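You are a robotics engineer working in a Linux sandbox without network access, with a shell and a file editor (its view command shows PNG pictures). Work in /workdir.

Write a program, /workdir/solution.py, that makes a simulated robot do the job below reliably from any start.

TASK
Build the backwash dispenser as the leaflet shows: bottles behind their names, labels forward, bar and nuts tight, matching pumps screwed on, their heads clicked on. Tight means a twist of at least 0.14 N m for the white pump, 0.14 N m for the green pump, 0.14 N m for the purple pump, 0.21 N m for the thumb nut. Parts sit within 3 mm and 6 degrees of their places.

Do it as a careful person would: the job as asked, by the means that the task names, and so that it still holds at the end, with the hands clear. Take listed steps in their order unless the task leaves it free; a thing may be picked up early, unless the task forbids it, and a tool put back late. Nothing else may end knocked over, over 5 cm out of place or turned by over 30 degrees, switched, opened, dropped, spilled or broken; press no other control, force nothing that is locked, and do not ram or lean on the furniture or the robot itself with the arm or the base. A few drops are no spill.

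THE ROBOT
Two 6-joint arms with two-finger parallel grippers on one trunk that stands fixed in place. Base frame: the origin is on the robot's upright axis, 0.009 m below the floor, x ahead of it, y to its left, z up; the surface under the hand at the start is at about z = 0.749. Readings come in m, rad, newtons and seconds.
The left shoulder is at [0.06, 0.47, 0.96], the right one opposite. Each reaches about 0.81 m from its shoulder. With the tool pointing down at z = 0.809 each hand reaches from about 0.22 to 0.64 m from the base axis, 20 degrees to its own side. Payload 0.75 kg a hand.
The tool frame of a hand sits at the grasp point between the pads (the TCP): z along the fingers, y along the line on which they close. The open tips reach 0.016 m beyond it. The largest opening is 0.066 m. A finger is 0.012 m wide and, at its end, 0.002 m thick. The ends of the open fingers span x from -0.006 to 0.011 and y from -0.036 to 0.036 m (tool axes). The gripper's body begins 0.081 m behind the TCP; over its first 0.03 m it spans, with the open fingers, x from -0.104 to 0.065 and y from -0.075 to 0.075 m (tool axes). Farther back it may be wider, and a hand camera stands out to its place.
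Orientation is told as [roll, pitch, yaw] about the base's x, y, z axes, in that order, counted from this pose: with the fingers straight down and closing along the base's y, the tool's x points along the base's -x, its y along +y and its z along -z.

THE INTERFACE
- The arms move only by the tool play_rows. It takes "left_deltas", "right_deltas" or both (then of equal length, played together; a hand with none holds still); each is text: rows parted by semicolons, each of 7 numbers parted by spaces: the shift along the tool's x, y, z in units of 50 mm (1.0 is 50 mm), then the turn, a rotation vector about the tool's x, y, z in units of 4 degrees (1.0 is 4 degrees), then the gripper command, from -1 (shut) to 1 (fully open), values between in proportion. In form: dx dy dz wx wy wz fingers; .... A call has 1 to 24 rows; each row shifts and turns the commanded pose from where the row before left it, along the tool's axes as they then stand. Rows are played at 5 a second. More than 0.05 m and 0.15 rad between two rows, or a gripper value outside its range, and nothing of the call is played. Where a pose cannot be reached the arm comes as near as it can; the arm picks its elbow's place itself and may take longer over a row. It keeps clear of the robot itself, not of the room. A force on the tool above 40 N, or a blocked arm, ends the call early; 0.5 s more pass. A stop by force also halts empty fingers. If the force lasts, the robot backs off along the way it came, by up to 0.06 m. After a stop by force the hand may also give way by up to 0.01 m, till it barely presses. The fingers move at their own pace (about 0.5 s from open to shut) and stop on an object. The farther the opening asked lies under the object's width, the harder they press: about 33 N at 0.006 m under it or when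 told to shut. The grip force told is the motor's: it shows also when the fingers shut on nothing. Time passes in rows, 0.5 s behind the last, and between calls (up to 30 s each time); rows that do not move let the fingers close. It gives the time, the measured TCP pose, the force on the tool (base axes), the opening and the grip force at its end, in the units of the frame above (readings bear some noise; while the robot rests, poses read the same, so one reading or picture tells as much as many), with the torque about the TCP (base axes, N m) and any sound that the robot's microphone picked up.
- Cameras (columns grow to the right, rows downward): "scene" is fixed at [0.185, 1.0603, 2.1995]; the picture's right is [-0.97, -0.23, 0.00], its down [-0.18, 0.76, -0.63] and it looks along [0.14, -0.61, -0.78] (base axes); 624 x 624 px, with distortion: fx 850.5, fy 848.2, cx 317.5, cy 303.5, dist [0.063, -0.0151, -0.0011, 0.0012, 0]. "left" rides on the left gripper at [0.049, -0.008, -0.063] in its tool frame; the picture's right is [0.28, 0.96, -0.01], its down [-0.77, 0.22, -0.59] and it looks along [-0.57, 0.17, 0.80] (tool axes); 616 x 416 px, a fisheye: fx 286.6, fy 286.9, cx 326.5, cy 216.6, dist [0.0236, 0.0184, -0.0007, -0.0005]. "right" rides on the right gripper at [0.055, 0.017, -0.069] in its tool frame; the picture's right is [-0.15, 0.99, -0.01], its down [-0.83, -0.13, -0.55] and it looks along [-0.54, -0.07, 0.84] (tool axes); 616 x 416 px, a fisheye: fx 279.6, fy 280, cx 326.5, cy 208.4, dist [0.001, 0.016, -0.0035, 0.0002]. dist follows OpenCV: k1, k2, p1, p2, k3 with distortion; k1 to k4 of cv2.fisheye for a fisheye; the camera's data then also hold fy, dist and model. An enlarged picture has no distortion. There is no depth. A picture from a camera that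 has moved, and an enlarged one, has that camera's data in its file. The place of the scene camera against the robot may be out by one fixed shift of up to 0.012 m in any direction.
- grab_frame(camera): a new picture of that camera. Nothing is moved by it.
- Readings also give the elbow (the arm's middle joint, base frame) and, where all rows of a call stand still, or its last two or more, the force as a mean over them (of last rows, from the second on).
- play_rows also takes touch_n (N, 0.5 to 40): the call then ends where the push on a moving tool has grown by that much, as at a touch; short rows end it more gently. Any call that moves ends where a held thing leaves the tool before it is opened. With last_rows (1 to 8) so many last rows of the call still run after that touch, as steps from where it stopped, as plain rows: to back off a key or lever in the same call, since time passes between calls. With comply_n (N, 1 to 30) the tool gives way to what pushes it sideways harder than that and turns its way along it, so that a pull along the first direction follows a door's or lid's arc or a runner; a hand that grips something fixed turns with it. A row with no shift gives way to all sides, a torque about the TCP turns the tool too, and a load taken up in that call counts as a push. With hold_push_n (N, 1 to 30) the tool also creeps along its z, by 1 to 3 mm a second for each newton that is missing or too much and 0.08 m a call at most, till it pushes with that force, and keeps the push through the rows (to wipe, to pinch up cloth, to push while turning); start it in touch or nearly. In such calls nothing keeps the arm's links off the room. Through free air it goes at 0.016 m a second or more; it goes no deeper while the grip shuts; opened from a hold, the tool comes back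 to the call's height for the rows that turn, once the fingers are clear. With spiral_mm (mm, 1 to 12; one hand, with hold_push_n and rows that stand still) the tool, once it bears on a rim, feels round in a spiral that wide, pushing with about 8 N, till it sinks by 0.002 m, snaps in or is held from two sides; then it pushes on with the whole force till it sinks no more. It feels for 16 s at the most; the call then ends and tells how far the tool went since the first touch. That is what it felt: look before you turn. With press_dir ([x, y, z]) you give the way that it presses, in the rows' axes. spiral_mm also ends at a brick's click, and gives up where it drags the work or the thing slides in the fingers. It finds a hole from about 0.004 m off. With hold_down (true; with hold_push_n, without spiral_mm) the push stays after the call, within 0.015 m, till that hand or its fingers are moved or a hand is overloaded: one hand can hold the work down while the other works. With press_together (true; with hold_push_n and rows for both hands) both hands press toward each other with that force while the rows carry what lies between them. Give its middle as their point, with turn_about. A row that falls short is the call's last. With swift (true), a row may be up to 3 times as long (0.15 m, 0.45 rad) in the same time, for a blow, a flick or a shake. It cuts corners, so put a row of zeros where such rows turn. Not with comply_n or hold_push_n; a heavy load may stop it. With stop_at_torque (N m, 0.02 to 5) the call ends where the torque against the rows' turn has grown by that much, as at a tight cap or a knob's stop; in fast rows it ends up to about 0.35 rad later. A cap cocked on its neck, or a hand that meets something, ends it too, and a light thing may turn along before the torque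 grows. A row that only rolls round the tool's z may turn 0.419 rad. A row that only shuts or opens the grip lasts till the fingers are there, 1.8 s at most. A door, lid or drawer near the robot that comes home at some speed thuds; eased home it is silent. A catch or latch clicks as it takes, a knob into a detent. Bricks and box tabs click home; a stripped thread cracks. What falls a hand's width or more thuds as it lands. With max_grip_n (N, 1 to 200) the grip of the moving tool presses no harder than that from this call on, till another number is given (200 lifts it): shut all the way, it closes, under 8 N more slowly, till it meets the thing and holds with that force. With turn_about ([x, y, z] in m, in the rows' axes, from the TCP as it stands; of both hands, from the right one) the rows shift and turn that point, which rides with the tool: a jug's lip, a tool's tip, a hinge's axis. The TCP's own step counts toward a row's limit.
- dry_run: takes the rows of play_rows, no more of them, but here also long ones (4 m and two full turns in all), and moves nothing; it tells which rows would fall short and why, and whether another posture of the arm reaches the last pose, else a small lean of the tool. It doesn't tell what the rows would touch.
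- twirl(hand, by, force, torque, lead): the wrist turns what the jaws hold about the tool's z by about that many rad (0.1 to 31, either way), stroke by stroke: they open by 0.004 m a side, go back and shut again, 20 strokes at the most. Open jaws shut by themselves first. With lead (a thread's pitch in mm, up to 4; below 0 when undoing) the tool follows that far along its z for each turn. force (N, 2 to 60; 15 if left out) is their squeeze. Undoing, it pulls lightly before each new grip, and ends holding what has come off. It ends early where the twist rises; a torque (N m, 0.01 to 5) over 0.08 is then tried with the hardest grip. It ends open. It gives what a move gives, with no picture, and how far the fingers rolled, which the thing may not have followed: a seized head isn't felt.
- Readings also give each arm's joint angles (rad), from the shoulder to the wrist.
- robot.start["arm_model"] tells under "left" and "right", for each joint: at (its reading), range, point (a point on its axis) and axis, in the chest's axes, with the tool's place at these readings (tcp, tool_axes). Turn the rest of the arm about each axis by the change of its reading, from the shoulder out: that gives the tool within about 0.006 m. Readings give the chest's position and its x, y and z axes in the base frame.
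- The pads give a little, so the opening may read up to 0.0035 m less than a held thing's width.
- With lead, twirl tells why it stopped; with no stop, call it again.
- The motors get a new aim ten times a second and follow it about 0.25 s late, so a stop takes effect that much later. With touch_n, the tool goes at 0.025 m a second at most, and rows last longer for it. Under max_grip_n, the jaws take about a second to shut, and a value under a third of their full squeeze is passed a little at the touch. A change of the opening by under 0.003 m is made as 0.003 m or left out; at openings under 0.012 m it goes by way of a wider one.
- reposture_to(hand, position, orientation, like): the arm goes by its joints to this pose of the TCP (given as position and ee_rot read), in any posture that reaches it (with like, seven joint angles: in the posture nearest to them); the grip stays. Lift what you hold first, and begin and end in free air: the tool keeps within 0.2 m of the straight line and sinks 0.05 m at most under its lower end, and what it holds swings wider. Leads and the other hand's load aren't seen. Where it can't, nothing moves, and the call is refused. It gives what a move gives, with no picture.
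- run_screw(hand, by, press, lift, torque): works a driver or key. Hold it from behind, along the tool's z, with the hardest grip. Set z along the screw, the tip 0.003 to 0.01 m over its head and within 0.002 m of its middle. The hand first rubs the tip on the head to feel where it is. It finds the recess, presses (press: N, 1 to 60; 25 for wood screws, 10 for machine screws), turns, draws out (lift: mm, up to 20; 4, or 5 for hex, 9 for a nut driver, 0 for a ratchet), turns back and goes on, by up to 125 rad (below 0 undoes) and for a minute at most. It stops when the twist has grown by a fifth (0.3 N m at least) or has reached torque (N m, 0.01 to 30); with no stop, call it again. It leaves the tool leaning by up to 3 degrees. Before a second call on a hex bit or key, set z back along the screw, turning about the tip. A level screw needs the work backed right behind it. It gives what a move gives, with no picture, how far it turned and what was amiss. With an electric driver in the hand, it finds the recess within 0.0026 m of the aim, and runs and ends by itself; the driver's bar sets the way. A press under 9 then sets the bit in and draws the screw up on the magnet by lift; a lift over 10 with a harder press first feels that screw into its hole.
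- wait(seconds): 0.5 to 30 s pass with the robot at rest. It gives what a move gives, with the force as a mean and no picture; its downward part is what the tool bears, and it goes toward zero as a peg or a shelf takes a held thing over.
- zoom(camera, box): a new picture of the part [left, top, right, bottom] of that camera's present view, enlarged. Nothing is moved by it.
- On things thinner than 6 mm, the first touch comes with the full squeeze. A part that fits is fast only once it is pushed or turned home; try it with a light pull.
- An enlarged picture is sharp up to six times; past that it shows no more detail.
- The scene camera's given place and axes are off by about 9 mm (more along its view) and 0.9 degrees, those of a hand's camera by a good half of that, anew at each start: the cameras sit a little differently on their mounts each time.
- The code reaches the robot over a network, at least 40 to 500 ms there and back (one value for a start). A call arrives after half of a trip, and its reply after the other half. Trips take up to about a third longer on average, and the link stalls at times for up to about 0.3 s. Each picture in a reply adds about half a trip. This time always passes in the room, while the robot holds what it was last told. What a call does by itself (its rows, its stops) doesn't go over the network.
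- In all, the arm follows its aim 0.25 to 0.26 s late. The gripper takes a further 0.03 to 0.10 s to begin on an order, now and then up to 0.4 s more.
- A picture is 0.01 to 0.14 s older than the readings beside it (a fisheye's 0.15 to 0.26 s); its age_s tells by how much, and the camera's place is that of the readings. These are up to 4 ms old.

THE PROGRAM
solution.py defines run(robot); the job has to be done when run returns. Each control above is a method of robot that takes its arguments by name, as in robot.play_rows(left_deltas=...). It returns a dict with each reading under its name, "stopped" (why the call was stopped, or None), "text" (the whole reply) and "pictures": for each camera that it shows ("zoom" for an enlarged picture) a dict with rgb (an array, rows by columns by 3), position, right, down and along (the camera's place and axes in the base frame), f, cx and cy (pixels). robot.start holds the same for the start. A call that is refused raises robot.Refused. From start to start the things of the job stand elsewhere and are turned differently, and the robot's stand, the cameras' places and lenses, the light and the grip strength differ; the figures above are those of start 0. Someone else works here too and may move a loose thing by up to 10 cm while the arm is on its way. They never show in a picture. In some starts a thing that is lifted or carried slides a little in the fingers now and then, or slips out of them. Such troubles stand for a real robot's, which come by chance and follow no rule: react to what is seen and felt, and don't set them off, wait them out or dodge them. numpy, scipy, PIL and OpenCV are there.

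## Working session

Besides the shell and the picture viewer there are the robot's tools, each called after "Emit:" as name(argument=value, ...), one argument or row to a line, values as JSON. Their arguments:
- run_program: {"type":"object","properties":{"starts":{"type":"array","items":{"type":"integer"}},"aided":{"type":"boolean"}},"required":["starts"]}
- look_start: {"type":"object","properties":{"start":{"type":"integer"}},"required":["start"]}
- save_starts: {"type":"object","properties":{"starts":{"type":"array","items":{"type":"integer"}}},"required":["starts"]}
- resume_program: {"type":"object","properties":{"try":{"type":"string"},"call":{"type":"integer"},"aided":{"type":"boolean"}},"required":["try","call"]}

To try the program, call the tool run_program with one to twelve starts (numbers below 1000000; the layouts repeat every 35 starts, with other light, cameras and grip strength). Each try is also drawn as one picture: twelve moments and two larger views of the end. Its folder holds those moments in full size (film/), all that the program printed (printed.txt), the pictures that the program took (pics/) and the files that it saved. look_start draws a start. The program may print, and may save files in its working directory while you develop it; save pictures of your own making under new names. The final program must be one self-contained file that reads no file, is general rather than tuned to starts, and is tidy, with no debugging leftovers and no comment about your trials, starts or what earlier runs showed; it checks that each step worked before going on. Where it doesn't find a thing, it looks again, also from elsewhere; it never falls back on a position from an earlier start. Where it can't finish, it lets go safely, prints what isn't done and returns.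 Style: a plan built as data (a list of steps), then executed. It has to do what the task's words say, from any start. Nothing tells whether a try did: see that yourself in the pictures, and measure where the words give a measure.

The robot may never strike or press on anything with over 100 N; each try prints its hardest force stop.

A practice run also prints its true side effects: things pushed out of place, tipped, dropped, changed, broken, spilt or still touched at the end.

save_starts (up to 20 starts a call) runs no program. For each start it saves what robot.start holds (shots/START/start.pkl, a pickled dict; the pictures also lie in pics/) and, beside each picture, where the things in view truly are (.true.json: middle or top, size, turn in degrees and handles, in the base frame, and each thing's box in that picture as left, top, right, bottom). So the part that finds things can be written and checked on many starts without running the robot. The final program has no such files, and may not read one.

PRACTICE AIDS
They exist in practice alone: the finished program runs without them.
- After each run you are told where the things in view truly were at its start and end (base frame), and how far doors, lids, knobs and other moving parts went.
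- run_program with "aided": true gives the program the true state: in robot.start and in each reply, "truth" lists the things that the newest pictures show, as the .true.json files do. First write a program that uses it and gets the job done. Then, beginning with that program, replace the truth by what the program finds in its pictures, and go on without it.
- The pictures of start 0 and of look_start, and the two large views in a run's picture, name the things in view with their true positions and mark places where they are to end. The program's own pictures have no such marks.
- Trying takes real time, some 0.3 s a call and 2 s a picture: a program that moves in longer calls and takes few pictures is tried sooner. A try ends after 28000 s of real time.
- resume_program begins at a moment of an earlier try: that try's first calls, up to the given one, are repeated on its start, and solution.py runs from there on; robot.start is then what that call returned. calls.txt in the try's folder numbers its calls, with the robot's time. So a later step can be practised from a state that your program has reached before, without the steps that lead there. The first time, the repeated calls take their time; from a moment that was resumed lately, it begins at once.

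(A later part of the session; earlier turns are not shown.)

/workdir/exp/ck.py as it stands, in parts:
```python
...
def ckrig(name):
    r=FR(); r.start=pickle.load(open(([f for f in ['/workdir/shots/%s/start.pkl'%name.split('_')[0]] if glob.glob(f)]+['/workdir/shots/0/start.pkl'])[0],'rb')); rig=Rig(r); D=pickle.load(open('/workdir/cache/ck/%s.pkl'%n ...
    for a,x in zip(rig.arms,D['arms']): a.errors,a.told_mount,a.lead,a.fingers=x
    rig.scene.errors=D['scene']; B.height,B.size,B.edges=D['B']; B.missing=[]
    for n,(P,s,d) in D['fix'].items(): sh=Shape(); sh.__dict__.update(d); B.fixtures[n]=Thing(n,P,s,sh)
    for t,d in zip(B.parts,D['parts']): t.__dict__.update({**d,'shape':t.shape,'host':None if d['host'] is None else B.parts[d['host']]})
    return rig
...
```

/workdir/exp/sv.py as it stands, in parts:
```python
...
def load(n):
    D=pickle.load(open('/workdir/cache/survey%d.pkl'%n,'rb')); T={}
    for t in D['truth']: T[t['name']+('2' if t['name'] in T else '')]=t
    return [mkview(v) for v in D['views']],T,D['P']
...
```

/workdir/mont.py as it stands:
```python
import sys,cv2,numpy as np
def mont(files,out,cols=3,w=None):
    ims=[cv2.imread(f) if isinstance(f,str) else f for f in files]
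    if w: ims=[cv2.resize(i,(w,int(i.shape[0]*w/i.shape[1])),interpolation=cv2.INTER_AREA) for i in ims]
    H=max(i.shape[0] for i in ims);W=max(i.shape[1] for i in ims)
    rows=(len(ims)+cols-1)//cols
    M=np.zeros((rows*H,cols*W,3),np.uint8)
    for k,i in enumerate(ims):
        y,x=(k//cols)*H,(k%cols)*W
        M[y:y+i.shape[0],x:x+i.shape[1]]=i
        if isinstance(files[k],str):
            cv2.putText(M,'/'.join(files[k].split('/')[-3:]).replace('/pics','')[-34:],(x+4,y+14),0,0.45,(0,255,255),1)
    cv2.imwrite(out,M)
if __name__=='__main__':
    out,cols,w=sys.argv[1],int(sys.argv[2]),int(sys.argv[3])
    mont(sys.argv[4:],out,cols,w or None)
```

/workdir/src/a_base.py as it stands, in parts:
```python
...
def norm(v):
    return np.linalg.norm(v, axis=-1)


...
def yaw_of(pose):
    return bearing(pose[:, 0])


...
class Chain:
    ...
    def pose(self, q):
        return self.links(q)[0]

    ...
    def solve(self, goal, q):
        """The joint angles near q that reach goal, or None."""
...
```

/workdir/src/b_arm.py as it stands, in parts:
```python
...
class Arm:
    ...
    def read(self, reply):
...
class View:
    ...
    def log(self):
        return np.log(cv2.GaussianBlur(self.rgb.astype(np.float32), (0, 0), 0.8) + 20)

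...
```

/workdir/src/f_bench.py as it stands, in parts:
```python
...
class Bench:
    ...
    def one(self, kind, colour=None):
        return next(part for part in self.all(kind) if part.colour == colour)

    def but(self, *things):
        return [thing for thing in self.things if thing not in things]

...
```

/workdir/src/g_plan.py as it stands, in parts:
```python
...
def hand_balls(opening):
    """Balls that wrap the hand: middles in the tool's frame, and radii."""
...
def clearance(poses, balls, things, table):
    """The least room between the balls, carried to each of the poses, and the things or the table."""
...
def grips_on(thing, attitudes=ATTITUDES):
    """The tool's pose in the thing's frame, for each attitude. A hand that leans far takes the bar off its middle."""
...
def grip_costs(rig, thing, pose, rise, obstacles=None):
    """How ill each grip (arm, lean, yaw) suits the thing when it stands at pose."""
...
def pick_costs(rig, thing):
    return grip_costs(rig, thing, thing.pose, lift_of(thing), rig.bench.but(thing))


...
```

View /workdir/v/a.jpg

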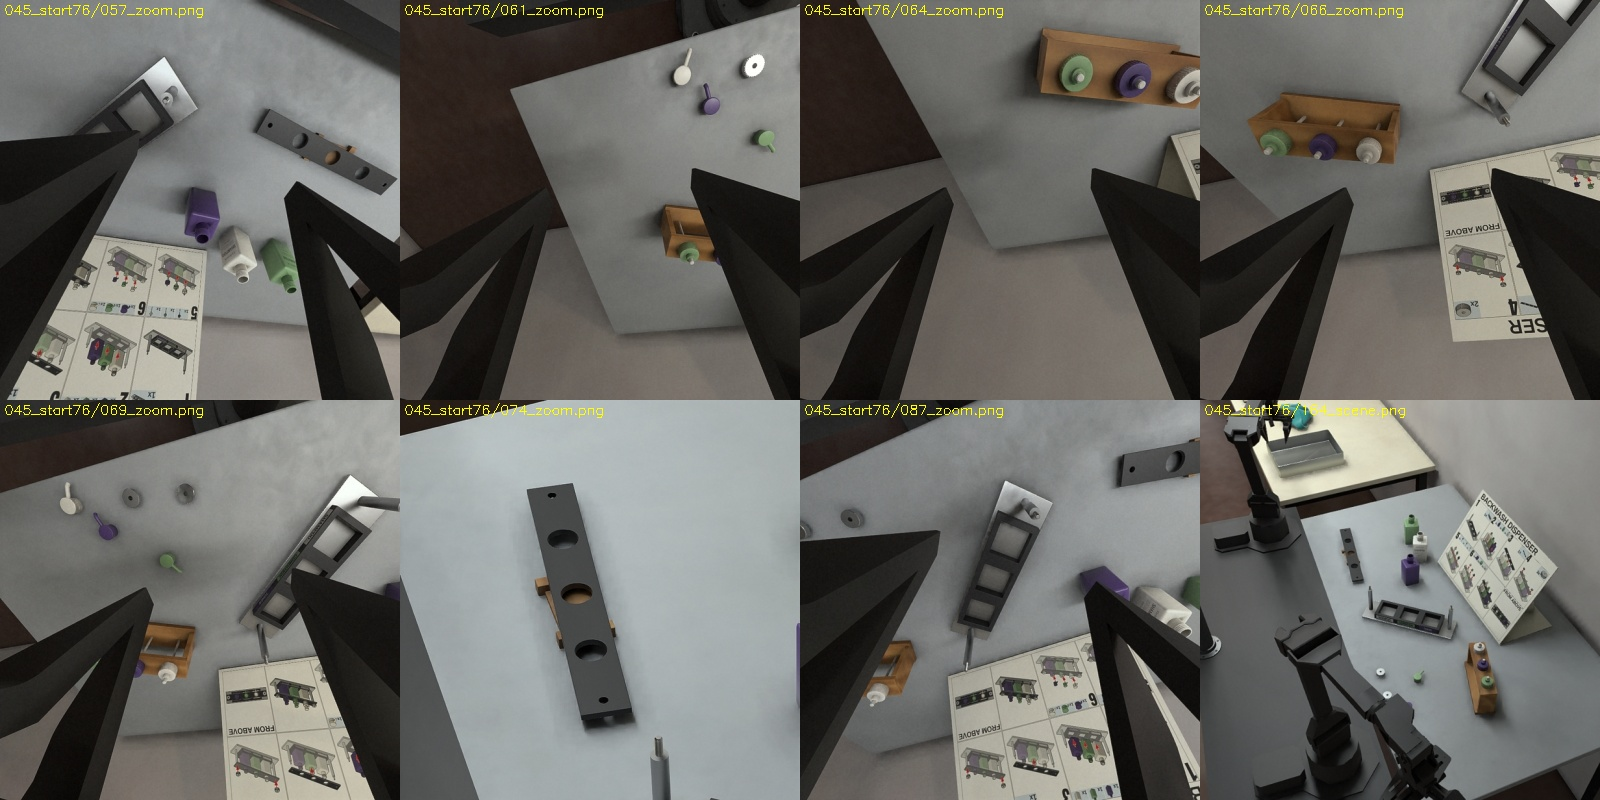

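```bash
cd /workdir && cat src/g_plan.py
```

```text
# ---------------------------------------------------------------- choosing grips, places and ways

# In millimetres: height of the pads' middle on the thing, how far the tips reach past it, width of the thing there,
# opening to come with. In radians: greatest lean of the tool, direction of the fingers' flat side on the thing and
# how far that may be off.
Grip = namedtuple("Grip", "height depth width opening lean facing sector")
GRIPS = {
    "bottle": Grip(108, 8, 22.3, 46, 0.7, 0, np.pi),
    "bar": Grip(3.5, 6.5, 41.2, 60, 0.6, 0, 0.01),
    "nut": Grip(8.5, 5.5, 25.2, 40, 0.8, 0, np.pi),
    "pump": Grip(9.5, 7, 30.3, 44, 1.1, 0, np.pi),
    "head": Grip(15, 9, 22.5, 40, 0.7, np.pi / 2, 0.7),
}
FALLEN_GRIPS = {
    "bottle": GRIPS["bottle"]._replace(height=58, depth=10, width=49.6, opening=72),
    "nut": GRIPS["nut"]._replace(depth=4),
    "pump": GRIPS["pump"],
    "head": GRIPS["head"]._replace(height=2.5, depth=3.5, width=19.5, opening=36),
}
# Millimetres over its seat at which a thing is clear of everything, meets its host, has surely gone in,
# and comes to rest without screwing or pressing.
Descent = namedtuple("Descent", "clear mouth caught loose")
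DESCENTS = {
    "bottle": Descent(130, 20, 10, 0),
    "bar": Descent(52, 27, 7, 0),
    "nut": Descent(42, 12, 9.8, 6.5),
    "pump": Descent(108, 13, 10.8, 7.5),
    "head": Descent(38, 9, 7.8, 5),
}
YAWS, LEANS = np.arange(48) * np.pi / 24, np.arange(12) / 10
ATTITUDES = np.array([[tool_pose([0, 0, 0], yaw, lean) for yaw in YAWS] for lean in LEANS])
TURNED = (np.arange(len(YAWS))[:, None] + np.arange(len(YAWS))) % len(YAWS)
PAD, TIP = 0.003, 0.016  # the middle of the finger tips, along the tool's x and z
HOVER = 0.03
Leg = namedtuple("Leg", "arm grip goal cost")  # grip: the tool's pose in the thing's frame


def hand_balls(opening):
    """Balls that wrap the hand: middles in the tool's frame, and radii."""
    balls = [(3 + x * (6 + 23 * back), side * (500 * opening + 2 + y * 22 * back), 16 - 66 * back, 1 + 6 * back)
             for back in (0, 0.15, 0.35, 0.65, 1) for x, y in ((-1, 0.3), (0, 1), (1, 0.3)) for side in (-1, 1)]
    balls += [(x, y, -85, 20) for x in (-12, 12) for y in range(-60, 61, 30)]
    balls += [(55, y, -77, 17) for y in (-10, 10)] + [(x, 0, -117, 34) for x in (-95, -50, 25)]
    balls += [(0, 0, z, 48) for z in (-125, -165, -205)]
    return np.array(balls) / 1000


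def clearance(poses, balls, things, table):
    """The least room between the balls, carried to each of the poses, and the things or the table."""
    middles = carried(poses, balls[:, :3])
    distances = middles[..., 2] - table
    for thing in things:
        distances = np.minimum(distances, thing.distance(middles))
    return np.min(distances - balls[:, 3], -1)


def grip_for(thing):
    return (FALLEN_GRIPS if thing.has_fallen else GRIPS)[thing.kind]


def opening_for(thing):
    return min(grip_for(thing).opening * thing.size / 1000, FULL_OPENING)


def grips_on(thing, attitudes=ATTITUDES):
    """The tool's pose in the thing's frame, for each attitude. A hand that leans far takes the bar off its middle."""
    grip = grip_for(thing)
    grips = frame([0, 0, grip.height * thing.size / 1000]) @ attitudes @ frame([-PAD, 0, grip.depth / 1000 - TIP])
    if thing.kind == "bar":
        grips[..., 0, 3] -= 0.3 * (grips[..., 0, 2] - np.clip(grips[..., 0, 2], -0.3, 0.3))
    return grips


def tool_costs(rig, thing, tools, rise, obstacles=None, extra=0.0):
    """For each arm, how ill each tool pose serves to take or put the thing. Without obstacles, only the reach counts."""
    raised = frame(UP * rise) @ tools
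    costs = np.array([0.7 * arm.strain(tools) + 0.3 * arm.strain(raised) for arm in rig.arms])
    lean = angle_between(tools[..., :3, 2], -UP)
    costs += np.where(lean < LEANS[-1] + 0.03, lean ** 2, np.inf) + extra
    usable = np.isfinite(costs).any(0)
    if obstacles is not None:
        way = np.array([frame(UP * height) for height in (0.005, min(rise, HOVER))])[:, None] @ tools[usable]
        balls = hand_balls(opening_for(thing))
        table = rig.bench.height + np.where(balls[:, 2] > -0.02, -0.008, 0.005)  # only the finger tips may graze it
        room = clearance(way, balls, obstacles, table).min(0)
        costs[:, usable] += np.where(room > 0, 4 * np.maximum(1 - room / 0.008, 0) ** 2, np.inf)
    return costs


def grip_costs(rig, thing, pose, rise, obstacles=None):
    """How ill each grip (arm, lean, yaw) suits the thing when it stands at pose."""
    grip = GRIPS[thing.kind]
    off = np.abs(wrap(YAWS - grip.facing, np.pi)) / grip.sector
    extra = np.where((off <= 1) & (LEANS[:, None] <= grip.lean), 0.2 * off ** 2 * (grip.sector < 1), np.inf)
    extra += 4 * np.maximum(LEANS[:, None] - 0.3, 0) * (thing.kind == "bar")
    return tool_costs(rig, thing, pose @ grips_on(thing), rise, obstacles, extra)


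def cheapest_legs(first, second):
    """For each turn of the thing on its way, the least cost of one grip that serves both ends."""
    return (first[:, :, None] + second[:, :, TURNED]).min((0, 1, 3))


def best_leg(rig, thing, first, second, goal, turn):
    costs = first + second[:, :, TURNED[turn]]
    hand, lean, yaw = np.unravel_index(costs.argmin(), costs.shape)
    return Leg(rig.arms[hand], grips_on(thing)[lean, yaw], goal @ frame(axes=rot_z(YAWS[turn])), costs.min())


def alike_turns(thing):
    """The turns with which the thing sits equally well in its seat."""
    return np.arange(0, len(YAWS), {"nut": 1, "pump": 1, "bar": len(YAWS) // 2}.get(thing.kind, len(YAWS)))


def descent_of(thing):
    return Descent(*np.array(DESCENTS[thing.kind]) * thing.size / 1000)


def seat_rise(thing):
    return descent_of(thing).clear


def lift_of(thing):
    """How far the thing has to rise straight up from where it is."""
    if thing.is_over_seat:
        return max(seat_rise(thing) - gap(thing.seat, thing.pose)[2], HOVER)
    return 0.1 * thing.size if thing.kind == "pump" and not thing.has_fallen else HOVER


def pick_costs(rig, thing):
    return grip_costs(rig, thing, thing.pose, lift_of(thing), rig.bench.but(thing))


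def direct_leg(rig, thing, seat):
    """The best single grip that takes the thing from where it is to its seat."""
    first, last = pick_costs(rig, thing), grip_costs(rig, thing, seat, seat_rise(thing), rig.bench.but(thing))
    turns = alike_turns(thing)
    return best_leg(rig, thing, first, last, seat, turns[cheapest_legs(first, last)[turns].argmin()])


class Floor:
    """A map of the table in which each cell tells, bit by bit, which things are near. The last bit is the table's edge."""

    CELL = 0.004
    CORNER = np.array([0.0, -0.8])

    def __init__(self, bench, margins, edge_margin):
        places = self.CORNER + self.CELL * np.stack(np.indices((240, 400)), -1)
        self.bits = ((bench.in_from_edge(places) < edge_margin) | (places[..., 0] < 0.22)) << len(margins)
        for bit, (thing, margin) in enumerate(margins.items()):
            for height in (0.005, 0.016):
                self.bits |= (thing.distance(np.insert(places, 2, bench.height + height, -1)) < margin) << bit

    def under(self, points):
        """The bits that any point in each set of points has."""
        cells = np.clip((points[..., :2] - self.CORNER) / self.CELL + 0.5, 0, np.array(self.bits.shape) - 1).astype(int)
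        return np.bitwise_or.reduce(self.bits[cells[..., 0], cells[..., 1]], -1)


def footprint(thing):
    """Points some 2 cm apart that cover the thing as seen from above, in its own frame."""
    points = thing.shape.edges(10 * UP) * [thing.size, thing.size, 0]
    points = points[np.argsort(-norm(points))]
    return points[np.unique(np.round(points / 0.022), axis=0, return_index=True)[1]]


def staging_leg(rig, thing, seat, keep_clear=()):
    """The best way to a free place on the table from which one grip takes the thing to its seat."""
    bench = rig.bench
    others = bench.but(thing)
    small = thing.kind in ("nut", "head")
    margins = {other: 0.06 if small and other.kind in ("base", "bottle", "stand", "leaflet") else 0.025 for other in others}
    margins.update({ghost: 0.03 for ghost in keep_clear})
    margins.update({ghost: 0.07 for ghost in keep_clear[-1:] if small})
    floor = Floor(bench, margins, 0.015)
    first, last = pick_costs(rig, thing), grip_costs(rig, thing, seat, seat_rise(thing), None if keep_clear else others)
    last = last[:, :, TURNED[alike_turns(thing)]].min(2)
    outlines = np.array([footprint(thing) @ rot_z(yaw).T for yaw in YAWS])

    def rated(place, obstacles=None):
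        free = floor.under(place + outlines) == 0
        if not free.any():
            return np.inf, None
        middle = grip_costs(rig, thing, frame(place), HOVER, obstacles)
        costs = np.where(free, cheapest_legs(first, middle) + np.minimum(cheapest_legs(last, middle), 20), np.inf)
        way = norm(place - thing.place) + norm(place - seat[:3, 3])
        return costs.min() + way, best_leg(rig, thing, first, middle, frame(place), costs.argmin())

    places = sorted(bench.places(0.025), key=lambda place: rated(place)[0])
    for first_place in range(0, 60, 6):
        cost, leg = min((rated(place, others) for place in places[first_place:first_place + 6]), key=lambda entry: entry[0])
        if np.isfinite(cost):
            return leg._replace(cost=cost)
    return Leg(None, None, None, np.inf)


def roomy_places(rig, thing):
    """Places on the table that are far from all else, and handy for the arm that is nearest to the thing."""
    bench = rig.bench
    places = bench.places(0.04)
    room = np.min([bench.in_from_edge(places)] + [other.distance(places + UP * 0.01) for other in bench.but(thing)], 0)
    stretch = np.maximum(rig.nearest_arm(thing.place).distance(places) - 0.5, 0)
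    return places[np.argsort(0.5 * stretch + 0.05 * norm(places - thing.place) - room)[:9]]


def tipping_legs(rig, thing, turn, tilts):
    """Ways to tip a fallen thing about the line on which the fingers close, to each tilt that it can rest with.

    The tilts rise from 0. Each way's cost includes that of the further ways that it takes to get the thing upright.
    """
    others, places = rig.bench.but(thing), roomy_places(rig, thing)
    body = np.insert(thing.shape.edges(np.ones(3))[::5] * thing.size, 3, 0.01, 1)
    grips = grips_on(thing, np.array([tool_pose([0, 0, 0], side - turn, lean)
                                      for side in (0, np.pi) for lean in np.arange(-np.pi, np.pi, 0.05)]))
    first, onward = tool_costs(rig, thing, thing.pose @ grips, HOVER, others), None
    for tilt in tilts:
        stance, rise = resting(thing.kind, thing.size, turn, tilt), HOVER
        goals = np.array([frame(place, rot_z(yaw)) @ stance for place in places for yaw in YAWS[::3]])
        goals = goals[(clearance(goals, body, others, 0) > 0) & (rig.bench.in_from_edge((goals @ grips[0])[:, :3, 3]) > 0.03)]
        if thing.kind == "pump" and tilt == 0:  # it can stand only in its seat
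            goals, rise = np.array([thing.seat @ frame(axes=rot_z(yaw)) for yaw in YAWS]), seat_rise(thing)
        if not len(goals):
            return
        costs = tool_costs(rig, thing, goals[:, None] @ grips, rise, others)
        costs += (5 + (costs + onward).min((0, 2)) if tilt else norm(goals[:, :3, 3] - thing.seat[:3, 3]))[:, None]
        onward, costs = costs.min(1, keepdims=True), costs + first[:, None]
        hand, goal, grip = np.unravel_index(costs.argmin(), costs.shape)
        yield Leg(rig.arms[hand], grips[grip], goals[goal], costs.min())


def righting_leg(rig, thing):
    """The first of the ways that get a fallen thing upright."""
    kind = KINDS[thing.kind]
    tilts = sorted({0} | {tilt for _, tilt in kind.falls if tilt < tilt_of(thing.pose) + 0.7})
    if tilts[-1] < 2:
        turns = [-bearing(-thing.pose[2])]
    else:
        turns = [turn for turn, tilt in kind.falls if tilt < 2] if kind.period else YAWS[:24:6]
    legs = [leg for turn in turns for leg in tipping_legs(rig, thing, turn, tilts) if np.isfinite(leg.cost)]
    if not legs:
        raise Setback(f"no grip gets at the fallen {thing}", thing)
    return min(legs, key=lambda leg: leg.cost)


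STATIONS = np.array([-POST, -PITCH, 0, PITCH, POST]) / (2 * POST) + 0.5  # from one post to the other
MOVING_PRICE = {"nut": 0.8, "head": 0.8, "bottle": 1.2, "bar": 3.0}
Pull = namedtuple("Pull", "end start goal")  # which post, from where to where


def base_faults(rig, posts, limit):
    """For each pair of post places, by how much it misses what the arms need, and what it costs them."""
    stations = posts[:, None, 0] + STATIONS[:, None] * (posts[:, None, 1] - posts[:, None, 0])
    reach = {arm: arm.distance(stations) for arm in rig.arms}
    upright = np.minimum(*reach.values())
    along = 0.075 * unit(posts[:, 1] - posts[:, 0])
    pump_arm, bottle_arm, bar_arm = (rig.nearest_arm(rig.bench.all(kind)[0].place) for kind in ("pump", "bottle", "bar"))
    bar_wrist = np.minimum(bar_arm.distance(stations[:, 2] + along), bar_arm.distance(stations[:, 2] - along))
    missing = np.maximum(upright - limit, 0).sum(1) + np.maximum(reach[pump_arm][:, 1:4] - 0.655, 0).sum(1)
    cost = 12 * np.maximum(upright - 0.52, 0).sum(1) + np.clip((bar_wrist - 0.54) / 0.1, 0, 1) * 20 \
        + np.clip((reach[pump_arm] - 0.62) / 0.07, 0, 1).sum(1) * 1.5 \
        + np.clip((reach[bottle_arm][:, 1:4] - 0.63) / 0.05, 0, 1).sum(1) * 1.5
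    return missing, cost


def towed(posts, ends, shifts):
    """Both posts along pulls on one of them. The other post trails like a trailer's axle."""
    which = np.arange(len(posts))
    head, tail = posts[which, ends] @ [1, 1j], posts[which, 1 - ends] @ [1, 1j]
    shift = (shifts @ [1, 1j])[:, None] * np.linspace(0.125, 1, 8)
    length = np.abs(head - tail)[:, None]
    slant = 2 * np.arctan(np.tan(np.angle((head - tail)[:, None] / shift) / 2) * np.exp(-np.abs(shift) / length))
    head = head[:, None] + shift
    pair = np.stack([head, head - length * np.exp(1j * (np.angle(shift) + slant))], -1)
    pair = np.where(ends[:, None, None] == 0, pair, pair[..., ::-1])
    return np.stack([pair.real, pair.imag], -1)


def can_tow(arm, starts, shifts):
    """Roughly, whether the arm can hold a post all along each pull with a finger behind it."""
    ends = np.stack([starts, starts + shifts])
    out, way = unit(ends.mean(0) - arm.shoulder[:2]), unit(shifts)
    along = np.sum(out * way, -1)[:, None]
    out = unit(unit(out - along * way) + np.clip(along, -0.5, 0) * way)
    return (arm.distance(ends).max(0) < 0.555) | (arm.distance(ends - 0.12 * out).max(0) < 0.56)


def base_between(base, posts):
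    return Thing("base", frame([*posts.mean(0), base.pose[2, 3]], rot_z(bearing(posts[1] - posts[0]))), base.size)


def plan_pulls(rig, chance):
    """Pulls that bring the base where each nut and pump can be turned from straight above.

    Gives the pulls, the things that are in their way, and the base along that way.
    """
    bench, base = rig.bench, rig.bench.base
    posts = base.outer([[-POST / 1000, 0, 0], [POST / 1000, 0, 0]])[None, :, :2]
    rim = footprint(base)
    here = np.vstack([apply(base.pose, rim + UP * height) for height in (0.005, 0.016)])
    others = [thing for thing in bench.but(base) if thing.kind not in ("pump", "stud")]
    margins = {thing: min(0.02, thing.distance(here).min() - 0.004) for thing in others}
    on_the_way = Floor(bench, margins, min(0.003, bench.in_from_edge(here).min() - 0.004))
    at_the_end = Floor(bench, {t: 0.055 if t.kind in ("nut", "head") else m for t, m in margins.items()}, 0.0)
    prices = np.array([MOVING_PRICE.get(thing.kind, 1000) for thing in others] + [1000])

    def touched(floor, pairs):
        along = unit(pairs[..., 1, :] - pairs[..., 0, :])
        axes = np.stack([along, along[..., ::-1] * [-1, 1]], -2)
        middles = pairs.mean(-2).reshape(len(pairs), -1, 2)
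        return np.bitwise_or.reduce([floor.under(middles + (point @ axes).reshape(middles.shape)) for point in rim[:, :2]])

    def price(bits):
        return (bits[:, None] >> np.arange(len(prices)) & 1) @ prices

    spent, bits, stories, best = np.zeros(1), np.zeros(1, int), [()], (500, None, None)
    for count in range(6):
        missing, cost = base_faults(rig, posts, 0.547 if count else 0.556)
        in_the_way = bits | touched(at_the_end, posts)
        total = spent + cost + price(in_the_way) + 1000 * (missing > 0)
        if total.min() < best[0]:
            best = total.min(), stories[total.argmin()], in_the_way[total.argmin()]
        promise = spent + 0.5 * cost + price(bits) + 12 * missing
        order = [k for k in np.argsort(promise) if spent[k] + price(bits[k:k + 1])[0] + 1 < best[0]]
        if not order:
            break
        distinct = np.sort(np.unique(np.round(posts[order] / 0.035), axis=0, return_index=True)[1])[:150]
        parents = chance.choice(np.array(order)[distinct], 24000)
        ends = chance.integers(2, size=len(parents))
        shifts = unit(chance.normal(size=(len(parents), 2))) * (0.012 + 0.29 * chance.random((len(parents), 1)) ** 1.5)
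        starts = posts[parents, ends]
        held = np.any([can_tow(arm, starts, shifts) for arm in rig.arms], axis=0)
        steady = np.sum(shifts * unit(posts[parents, 1 - ends] - starts), -1) < 0.09
        parents, ends, shifts, starts = (values[held & steady] for values in (parents, ends, shifts, starts))
        ways = towed(posts[parents], ends, shifts)
        posts, spent, bits = ways[:, -1], spent[parents] + 1 + 3 * norm(shifts), bits[parents] | touched(on_the_way, ways)
        stories = [stories[parent] + ((Pull(end, start, start + shift), way),)
                   for parent, end, start, shift, way in zip(parents, ends, starts, shifts, ways)]
    _, story, in_the_way = best
    if story is None:
        raise Failed("there is no way to draw the base within reach")
    ghosts = [base] + [base_between(base, pair) for _, way in story for pair in way]
    return [pull for pull, _ in story], [thing for bit, thing in enumerate(others) if in_the_way >> bit & 1], ghosts
```

```bash
cd /workdir && W=150 N=70 ./lg 045 78 248 452 'tow|pull|lower' | awk 'NR%2==1 || /tow|lower/'; python3 - <<'E'
import glob,json
import numpy as np
for d in sorted(glob.glob('/workdir/runs/045_start*')+glob.glob('/workdir/runs/038_start*')):
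    f=sorted(glob.glob(d+'/pics/*scene.json'))
    if f: print(d[-2:],np.round(json.load(open(f[0]))['position'],2),end='; ')
E
```

```text
248 tow 0 [550.8 -253.5] [401.9 -366.5]
267 lower m12.0 0.4/21.5 0.5/18.5 1.0/15.6 1.0/15.5 1.8/12.3 0.7/13.4 1.0/13.2 0.8/10.6 0.2/10.1 0.5/7.4 0.3/4.3 0.9/-0.0 F [-0.8 -1. 3.]
269 pull [-15.9 -12.1 5.7] [-13.9 -3.8 -1.5] F [21.4 15.7 -0.7] w15.0
271 pull [-2.4 -2. 3.1] [-3.5 -1.1 0.2] F [19.7 14.6 -3.7] w14.8
273 pull [-2.4 -2. 1.] [-3.6 -1.5 -0.1] F [20.1 16.7 -6.7] w14.6
275 pull [-2.3 -2. 1.5] [-3.3 -1.6 0.2] F [18.4 16.6 -8.] w14.8
277 pull [-2.8 -2.5 0.7] [-3. -1.4 0.1] F [18. 16.3 -7.8] w14.8
279 pull [-3. -2.8 -0.] [-3.6 -2.3 0.1] F [16.9 16.6 -8.1] w14.8
281 pull [-3.5 -3.3 -0.7] [-3.6 -2.8 -0.2] F [17.6 17.7 -8.6] w14.8
283 pull [-3.5 -3.3 -0.3] [-3. -2.8 -0.3] F [16.3 17.6 -8.5] w14.6
285 pull [-3. -2.9 -0.] [-3.4 -3.3 -0.3] F [15.9 18. -9.6] w14.6
287 pull [-3.4 -3.2 -0.5] [-2.9 -2.5 -0.3] F [15.2 17.4 -8.8] w14.6
294 tow 0 [474.5 -294.2] [401.9 -381.8]
310 lower m12.0 0.4/20.4 1.1/17.8 0.8/15.8 0.5/14.0 0.8/13.0 0.4/11.2 0.6/9.7 0.4/8.8 0.5/5.8 0.2/1.1 0.2/-0.8 F [1.4 0.6 3.3]
312 pull [-12.8 -15.4 5.1] [-12.2 -3.1 -3.6] F [18.5 16.6 0.5] w14.8
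314 pull [-2.8 -4.1 2.2] [-4.5 -3.9 -0.3] F [14.6 15.3 -6.] w14.8
316 pull [-3.2 -4.9 1.4] [-4.1 -5.5 0.6] F [14.1 14.9 -6.5] w14.8
318 pull [-3.6 -5.8 0.9] [-3.9 -6.7 0.6] F [13.1 15.2 -7.5] w14.8
320 pull [-4. -6.4 0.8] [-3.8 -6.6 0.6] F [14.1 14.7 -8.6] w14.8
322 pull [-4.3 -6.7 0.4] [-4.4 -7.2 1.] F [14.2 14.6 -7.2] w14.8
324 pull [-4.3 -6.5 0.9] [-4.5 -7.2 1.] F [13.3 14. -8.9] w14.8
326 pull [-4.8 -6.6 -2.1] [-3.6 -5.5 0.3] F [15.5 13.1 -10.6] w14.6
332 tow 1 [543.3 -118.2] [376.5 -27.]
351 lower m12.0 0.2/20.7 0.7/17.3 1.0/16.3 0.5/14.9 1.0/12.3 1.2/11.2 0.7/9.2 0.9/9.0 1.4/6.3 0.3/4.0 0.2/1.0 0.8/0.1 F [1.5 0.4 3.3]
354 pull [-4.7 2.6 4.3] [-8.5 4.7 -2.] F [19.2 10.9 -2.7] w11.7
356 pull [-6.5 3.7 1.6] [-7.7 2.5 -0.7] F [17.6 9.7 -5.4] w11.2
358 pull [-7.8 4.6 1.5] [-7. 2.7 0.1] F [17.5 8. -5.9] w11.2
360 pull [-7.9 4.8 0.7] [-7.6 3.2 0.1] F [17.6 6.7 -7.] w11.2
362 pull [-8.8 5.5 0.8] [-7.4 3. -0.1] F [17.5 3.5 -5.9] w10.9
364 pull [-9.9 6.5 0.5] [-7.8 3.9 -0.2] F [14.3 -1. -7.] w10.7
366 pull [-11. 7.5 -0.8] [-10.7 9.7 1.7] F [15.6 0.7 -7.6] w7.3
368 pull [-9.2 6. 1.2] [-8.2 4.5 -0.3] F [10.4 -4.5 -14.8] w6.1
370 pull [-12.4 8.3 -2.1] [-15.3 10.2 -0.8] F [10.8 -7.5 -0.9] w4.4
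377 tow 1 [356.6 -45.] [372.1 28.1]
398 lower m12.0 0.6/20.8 0.8/17.3 0.9/17.1 0.2/15.0 0.5/13.1 0.4/10.7 0.6/10.0 1.1/7.7 1.0/4.0 0.6/0.9 1.0/1.0 0.9/0.5 F [2.9 -5. 1.4]
400 pull [4.2 19.6 5.1] [-3.1 7.5 -0.8] F [9.3 -29.5 -3.6] w11.7
402 pull [0.3 0.9 2.] [-0.5 1.2 -0.1] F [9.1 -28.7 -5.6] w11.6
404 pull [0. 0. 1.4] [-0.4 0.8 -0.1] F [7.2 -24.9 -5.1] w11.6
406 pull [0. 0. -0.] [0. 0. 0.] F [7.9 -27.4 -6.7] w11.6
51 [-0.   -0.84  1.89]; 52 [ 0.18 -0.5   1.68]; 53 [ 0.12 -1.06  2.3 ]; 55 [0.09 0.63 1.95]; 58 [0.3  1.09 1.54]; 59 [ 0.32 -0.75  1.45]; 60 [-0.09 -1.07  2.15]; 61 [0.19 0.68 1.41]; 62 [0.15 0.81 1.41]; 63 [ 0.17 -0.51  1.6 ]; 64 [0.15 0.7  1.46]; 65 [ 0.32 -0.61  1.57]; 68 [-0.08  0.53  1.96]; 69 [0.06 0.9  2.29]; 70 [-0.21 -0.22  1.6 ]; 71 [-0.07  0.77  1.73]; 72 [-0.07 -1.38  1.75]; 73 [ 0.34 -0.77  1.41]; 74 [0.12 1.14 1.54]; 75 [0.37 0.74 1.5 ]; 76 [-0.01 -1.17  2.08]; 77 [-0.31 -0.41  1.47]; 78 [ 0.14 -0.7   1.52]; 79 [0.13 0.78 1.4 ]; 
```

```bash
cd /workdir && W=150 N=30 ./lg 045 72 60 400 'tow|pick|EXC|STEP|fit.*base|look|found'; echo; W=150 N=12 ./lg 045 71 260 345 'tow|pick|EXC|STEP|fit.*base|look|found'; echo;  W=150 N=30 ./lg 045 77 60 400 'tow|pick|EXC|STEP'
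```

```text
87 fit#1 base 0.72 [0.1 0.2 -0.3 0. 0. 0.3] [567.9 -34.2 749.1] y82.5 t0.0 T[565 -34 808] y-97 t0
111 fit#12 base 0.72 [-0.1 -0.4 0.5 0. 0. -0.5] [567.7 -34.5 749.6] y82.4 t0.0 T[565 -34 808] y-97 t0
111 found base [567.7 -34.5 749.6] y82.4 t0.0 s0.983
111 found bar [390.4 264.7 760.7] y96.4 t0.0 s0.983
111 found nut [484.5 -217. 750.5] y0.0 t0.0 s0.983
111 found nut [747.6 -240.8 762.3] y-180.0 t180.0 s0.983
111 found white bottle [493. 324.4 749.6] y26.2 t0.0 s0.983
111 found green bottle [635. 400.1 749.5] y34.7 t0.0 s0.983
111 found purple bottle [597.6 205.8 749.4] y86.0 t0.0 s0.983
111 found white pump [595.7 -430.5 848.6] y-0.0 t0.0 s0.983
111 found green pump [667.6 -332.4 848.3] y-0.0 t0.0 s0.983
111 found purple pump [631.8 -381.5 848.6] y-0.0 t0.0 s0.983
111 found white head [418.3 -371.5 748.8] y-49.1 t0.0 s0.983
111 found green head [577.2 -250.5 750.2] y71.8 t0.0 s0.983
111 found purple head [399.3 -463.4 749.9] y82.1 t0.0 s0.983
111 STEP 1 find the bottles' labels cpu52
111 STEP 2 bring the base within reach cpu52
111 pick bar left lean 0.0 cost 3.4 r 0.39->0.51 to [570. 500. 750.9] y180.0 t0.0
154 tow 1 [585.6 99.9] [369.1 131.4]
159 fit#28 base 0.65 [1.3 -0.6 -0.9 0. 0. 1.] [569. -35.1 749.] y82.5 t0.0 T[565 -34 808] y-97 t0
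204 fit#29 base 0.53 [1.8 3.5 1.9 0. 0. 18.7] [509.1 -8.6 750.9] y107.6 t0.0 T[506 -8 808] y-72 t0
204 fit#30 base 0.53 [0.1 -0. 0.1 0. 0. -1.5] [509.2 -8.7 751.] y107.6 t0.0 T[506 -8 808] y-72 t0
204 tow 0 [550.2 -138.] [371.3 -134.3]
211 fit#31 base 0.58 [0.1 0.2 0.4 0. 0. -0.5] [509.3 -8.5 751.4] y107.6 t0.0 T[506 -8 808] y-72 t0
252 fit#32 base 0.39 [16.9 26.9 -0.4 0. 0. -32.] [433.2 20.5 751.] y68.5 t0.0 T[415 -18 808] y-111 t0
252 fit#33 base 0.60 [0.1 0.1 0. 0. 0. -0.7] [418.4 -17.2 752.2] y68.6 t0.0 T[415 -18 808] y-111 t0
252 tow 1 [467.8 109.2] [360.2 117.7]
259 fit#34 base 0.66 [-0. -0.9 -0. 0. 0. -1.6] [418.4 -18.1 752.1] y68.6 t0.0 T[415 -18 808] y-111 t0
296 fit#35 base 0.37 NO [1.7 5.5 -0.5 0. 0. 10.1] [365.6 -11.4 751.6] y91.5 t0.0 T[362 -10 808] y-88 t0
296 EXC Setback the base didn't follow the pull

273 fit#19 base 0.61 [-2.9 -3.8 -0.7 0. 0. -6.] [361.6 -82.1 737.1] y80.9 t0.0 T[361 -83 798] y81 t0
273 fit#20 base 0.72 [-0. 0.1 0.1 0. 0. -0.5] [361.2 -81.4 737.9] y81.0 t0.0 T[361 -83 798] y81 t0
273 tow 1 [382.8 54.8] [344.1 104.2]
279 fit#21 base 0.83 [-0.3 0.5 -1. 0. 0. -1.9] [360.9 -80.9 736.9] y80.8 t0.0 T[361 -83 798] y81 t0
310 fit#22 base 0.34 NO [-1.8 -0.4 1.3 0. 0. 4.8] [341.5 -34.9 738.2] y90.1 t0.0 T[343 -37 798] y91 t0
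310 EXC Setback the base didn't follow the pull
310 look_for
338 fit#23 base 0.72 [-0.5 -1.1 0.9 0. 0. 15.2] [342.8 -35.5 737.8] y90.7 t0.0 T[343 -37 798] y91 t0
338 STEP 2 bring the base within reach cpu40
338 STEP 3 read the names on the base cpu40

61 STEP 1 find the bottles' labels cpu22
61 STEP 2 bring the base within reach cpu22
61 pick green head right lean 0.0 cost 0.7 r 0.41->0.37 to [320. -200. 733.5] y7.5 t0.0
98 tow 1 [421.8 169.2] [272.6 110.1]
137 STEP 3 read the names on the base cpu26
142 STEP 4 stand the white bottle behind its name cpu27
142 pick white bottle left lean 0.2 cost 0.3 r 0.54->0.48 to [308.6 56.1 744.8] y-57.2 t0.0
196 STEP 5 stand the green bottle behind its name cpu27
196 pick green bottle left lean 0.3 cost 0.4 r 0.36->0.56 to [350. -8.7 745.2] y-57.2 t0.0
259 STEP 6 stand the purple bottle behind its name cpu28
259 pick purple bottle left lean 0.6 cost 1.2 r 0.42->0.64 to [391.4 -72.7 745.4] y-57.2 t0.0
326 STEP 7 lay the locking bar on cpu29
326 EXC Failed no grip takes the bar to its seat
```

```bash
cd /workdir && W=150 N=70 ./lg 045 78 405 488 'tow|pull' | cut -d' ' -f3- ; python3 - <<'E'
import glob,re
import numpy as np
for d in sorted(glob.glob('/workdir/runs/045_start*')+glob.glob('/workdir/runs/038_start*')):
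    o=[]
    for l in open(d+'/log.txt'):
        if ' tow ' in l: o.append([])
        if ' pull [' in l:
            v=np.array(re.findall(r'-?\d+\.\d*',l.split('pull')[1]),float); o[-1].append(v)
    print(d[-2:],' | '.join('n%d d%.0f F%.0f/%.0f w%.0f'%(len(p),np.linalg.norm(np.sum(p,0)[3:5]),np.median([np.hypot(*v[6:8]) for v in p]),max(np.linalg.norm(v[6:9]) for v in p),p[-1][-1]) for p in o if p))
E
```

```text
[0.6 2. 1.5] [-0.2 1.3 0.1] F [7.8 -27. -8.1] w11.6
[0. 0. -0.] [0. 0. 0.] F [7.9 -27.4 -6.7] w11.6
[0. 0. 0.6] [0. 0. 0.] F [8. -27.7 -6.2] w11.6
[0. 0. 0.9] [-0.3 0.7 0.2] F [7.1 -26.9 -7.4] w11.6
[0.1 0.2 0.3] [-0.1 0.9 -0.] F [8.3 -26.6 -6.8] w11.4
[0. 0.1 0.6] [-0.3 0.9 0.1] F [7. -27.8 -5.2] w11.4
[0. 0. 1.4] [-0. 0. -0.] F [7. -25.8 -7.7] w11.4
1 [350.4 -31.8] [372.6 27.7]
[6.3 17. 4.6] [-0.4 1.8 -0.2] F [10. -29.9 -2.2] w14.3
[0. 0. 2.9] [-0.1 -0. -0.] F [9.3 -29.9 -4.3] w14.3
[0. 0. 1.9] [-0.1 0.3 -0.] F [9.8 -26.5 -5.3] w14.3
[0. 0. 1.4] [-0.6 1.2 -0.1] F [7. -22.7 -5.9] w14.3
[1.6 3.9 1.] [-0.6 2.3 0.2] F [9. -28.5 -6.3] w14.3
[0. 0. 0.9] [-0.1 0.8 -0.] F [7.5 -28. -5.1] w14.3
[0. 0. 1.5] [-0.3 0.7 -0.2] F [7.4 -25.2 -6.6] w14.3
[0.7 1.6 0.7] [-0.1 0.4 0.] F [7.6 -26.6 -7.6] w14.3
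[0.1 0.3 0.2] [0. 0. 0.] F [7.9 -26.6 -7.4] w14.3
[0.1 0.2 0.3] [-0.1 0.6 0.1] F [7.2 -27.1 -6.7] w14.3
[0. 0. 0.6] [0. 0.1 -0.] F [7.7 -27.5 -8.6] w14.3
[0. 0. -0.3] [0. 0. 0.] F [8.3 -26.9 -7.8] w14.3
1 [345.8 -22.9] [368.8 26.9]
[8.4 18.1 6.4] [-1.4 5.4 -0.3] F [7.6 -29.5 -2.3] w14.3
[0. 0. 2.9] [0. 0.8 -0.] F [6.4 -26.4 -5.8] w14.1
[0.4 0.7 1.1] [0. 1. 0.2] F [5.4 -25.2 -6.6] w14.3
[1.1 1.9 0.7] [-0. 2.7 -0.2] F [6. -26.7 -8.1] w14.3
[0.3 0.5 -0.] [0.1 0.4 -0.] F [4.9 -26.4 -6.4] w14.1
[0.6 1. 0.8] [0. 0.6 0.1] F [5.3 -26.7 -6.] w14.1
[0.4 0.7 1.] [-0. 0. -0.] F [5.7 -25.6 -7.8] w14.1
[0.9 1.5 0.1] [0.4 2.6 -0.1] F [5.1 -25.7 -6.1] w14.3
[1. 1.5 1.] [-0. 0.1 0.] F [4.7 -27.4 -6.3] w14.1
[0.1 0.2 0.9] [0.2 0.3 -0.1] F [4.3 -25.9 -7.5] w14.1
[1. 1.5 0.2] [0.6 1.8 0.2] F [3.5 -26.3 -7.6] w14.1
1 [345.2 -6.] [371.5 27.9]
51 n9 d66 F19/21 w14 | n3 d24 F19/20 w13
52 n21 d146 F21/27 w10 | n20 d188 F19/25 w8 | n14 d89 F23/25 w11
53 n20 d156 F20/27 w13 | n19 d151 F22/28 w9
55 n14 d175 F16/20 w13 | n25 d252 F20/24 w8
58 n5 d76 F11/14 w13 | n17 d147 F17/22 w8 | n11 d106 F19/23 w13
59 n27 d221 F20/26 w9 | n7 d87 F18/27 w14 | n10 d58 F22/24 w14
60 n13 d27 F28/31 w12 | n12 d49 F23/27 w12 | n15 d110 F21/25 w11
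61 n13 d93 F14/21 w8 | n10 d139 F12/19 w13
62 n28 d163 F22/27 w11 | n15 d72 F24/25 w14 | n13 d79 F23/25 w14 | n24 d167 F22/30 w10 | n12 d60 F24/28 w14
63 
64 n21 d98 F24/26 w11 | n14 d111 F19/24 w0 | n17 d120 F21/24 w15 | n3 d26 F22/23 w14
65 n21 d191 F19/22 w10 | n11 d43 F24/26 w10 | n21 d123 F23/27 w15 | n7 d64 F17/24 w14
68 n21 d179 F19/24 w10 | n20 d169 F21/27 w10 | n6 d60 F18/21 w13
69 n17 d129 F21/24 w14 | n15 d158 F16/21 w5
70 n27 d294 F16/23 w8 | n11 d123 F15/24 w9
71 n22 d166 F20/24 w14 | n24 d196 F22/26 w9 | n11 d62 F23/26 w14
72 n22 d118 F23/27 w10 | n18 d180 F17/22 w8 | n15 d106 F16/22 w9
73 n21 d199 F19/22 w10 | n21 d156 F20/26 w9 | n9 d86 F19/22 w14
74 
75 n21 d207 F18/22 w14 | n25 d196 F22/28 w9 | n10 d63 F22/25 w14
76 
77 n11 d160 F13/20 w14
78 n20 d86 F24/27 w15 | n15 d111 F20/25 w15 | n19 d193 F18/23 w2 | n12 d14 F28/31 w11 | n12 d9 F28/32 w14 | n11 d16 F27/31 w14 | n10 d21 F25/29 w15 | n6 d24 F23/30 w15
79 n18 d126 F21/25 w14 | n2 d10 F19/20 w14 | n15 d40 F25/30 w10 | n20 d142 F22/29 w9 | n5 d38 F22/23 w14 | n8 d20 F22/25 w14
```

```bash
cd /workdir && cat > /tmp/t.py <<'E'
exec(open('/workdir/exp/ck.py').read())
f=max(glob.glob('/workdir/cache/ck/77_*.pkl'),key=lambda f:float(f.split('_')[-1][:-4])); rig=ckrig(f.split('/')[-1][:-4]); B=rig.bench; bar=B.one('bar')
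print(bar.place*1e3,np.degrees(yaw_of(bar.pose)),rig.arms[0].shoulder*1e3,B.height)
print(grip_costs(rig,bar,bar.pose,.03)[0][:7,[0,24]].T); print(pick_costs(rig,bar)[0][:7,[0,24]].T)
print(grip_costs(rig,bar,bar.seat,.05,B.but(bar))[:,:7][:,:,[0,24]].transpose(0,2,1))
T=(bar.pose@grips_on(bar))[:7,[0,24]]
for t in B.but(bar): 
    c=clearance(T,hand_balls(.06),[t],0)
    if c.min()<.02: print(t,c.T*1e3)
for P in T[:4].reshape(-1,4,4): print(rig.arms[0].solve(P))
print(rig.arms[0].chain.low,rig.arms[0].chain.high)
E
python3 /tmp/t.py; python3 mont.py v/a.jpg 3 500 $(ls runs/045_start77/pics/*scene.png | tail -1) $(ls runs/045_start77/pics/*zoom.png | sed -n '19p;22p')
```

```text
[255.2 356.8 745. ] 121.84250289107224 [ 60. 470. 960.] 0.7334811655445197
[[0.5 inf inf inf inf inf inf]
 [0.4 inf inf inf inf inf inf]]
[[inf inf inf inf inf inf inf]
 [inf inf inf inf inf inf inf]]
[[[1.1 0.6 0.2 0.1 0.6 1.4 2.3]
  [inf inf inf inf inf inf inf]]

 [[0.7 0.9 1.2 inf inf inf inf]
  [0.7 0.5 0.4 0.4 0.7 1.2 1.7]]]
robot [[-16.2 -12.   -7.5  -3.   15.8  34.8  52. ]
 [-14.1 -17.9 -20.  -20.  -20.  -24.6 -33.1]]
rest [[-1.  -1.  -1.  -1.  -1.  -0.5 17.6]
 [-1.  -1.  -1.  -1.  -1.  -0.3 17.7]]
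[ 0.5  0.2  2.6 -0.1  0.4  2.7]
[ 0.6  0.2  2.6 -0.1  0.4 -0.5]
[ 0.6  0.2  2.5 -0.1  0.5  2.8]
[ 0.5  0.2  2.6  0.1  0.3 -0.7]
[ 0.6  0.3  2.4 -0.2  0.6  2.9]
[ 0.5  0.2  2.7  0.7  0.2 -1.3]
[ 0.6  0.3  2.4 -0.2  0.7  2.9]
[ 0.4  0.2  2.7  1.6  0.2 -2.3]
[-3.1 -1.8  0.  -3.1 -1.8 -3.1] [3.1 1.2 3.1 3.1 2.2 3.1]
```

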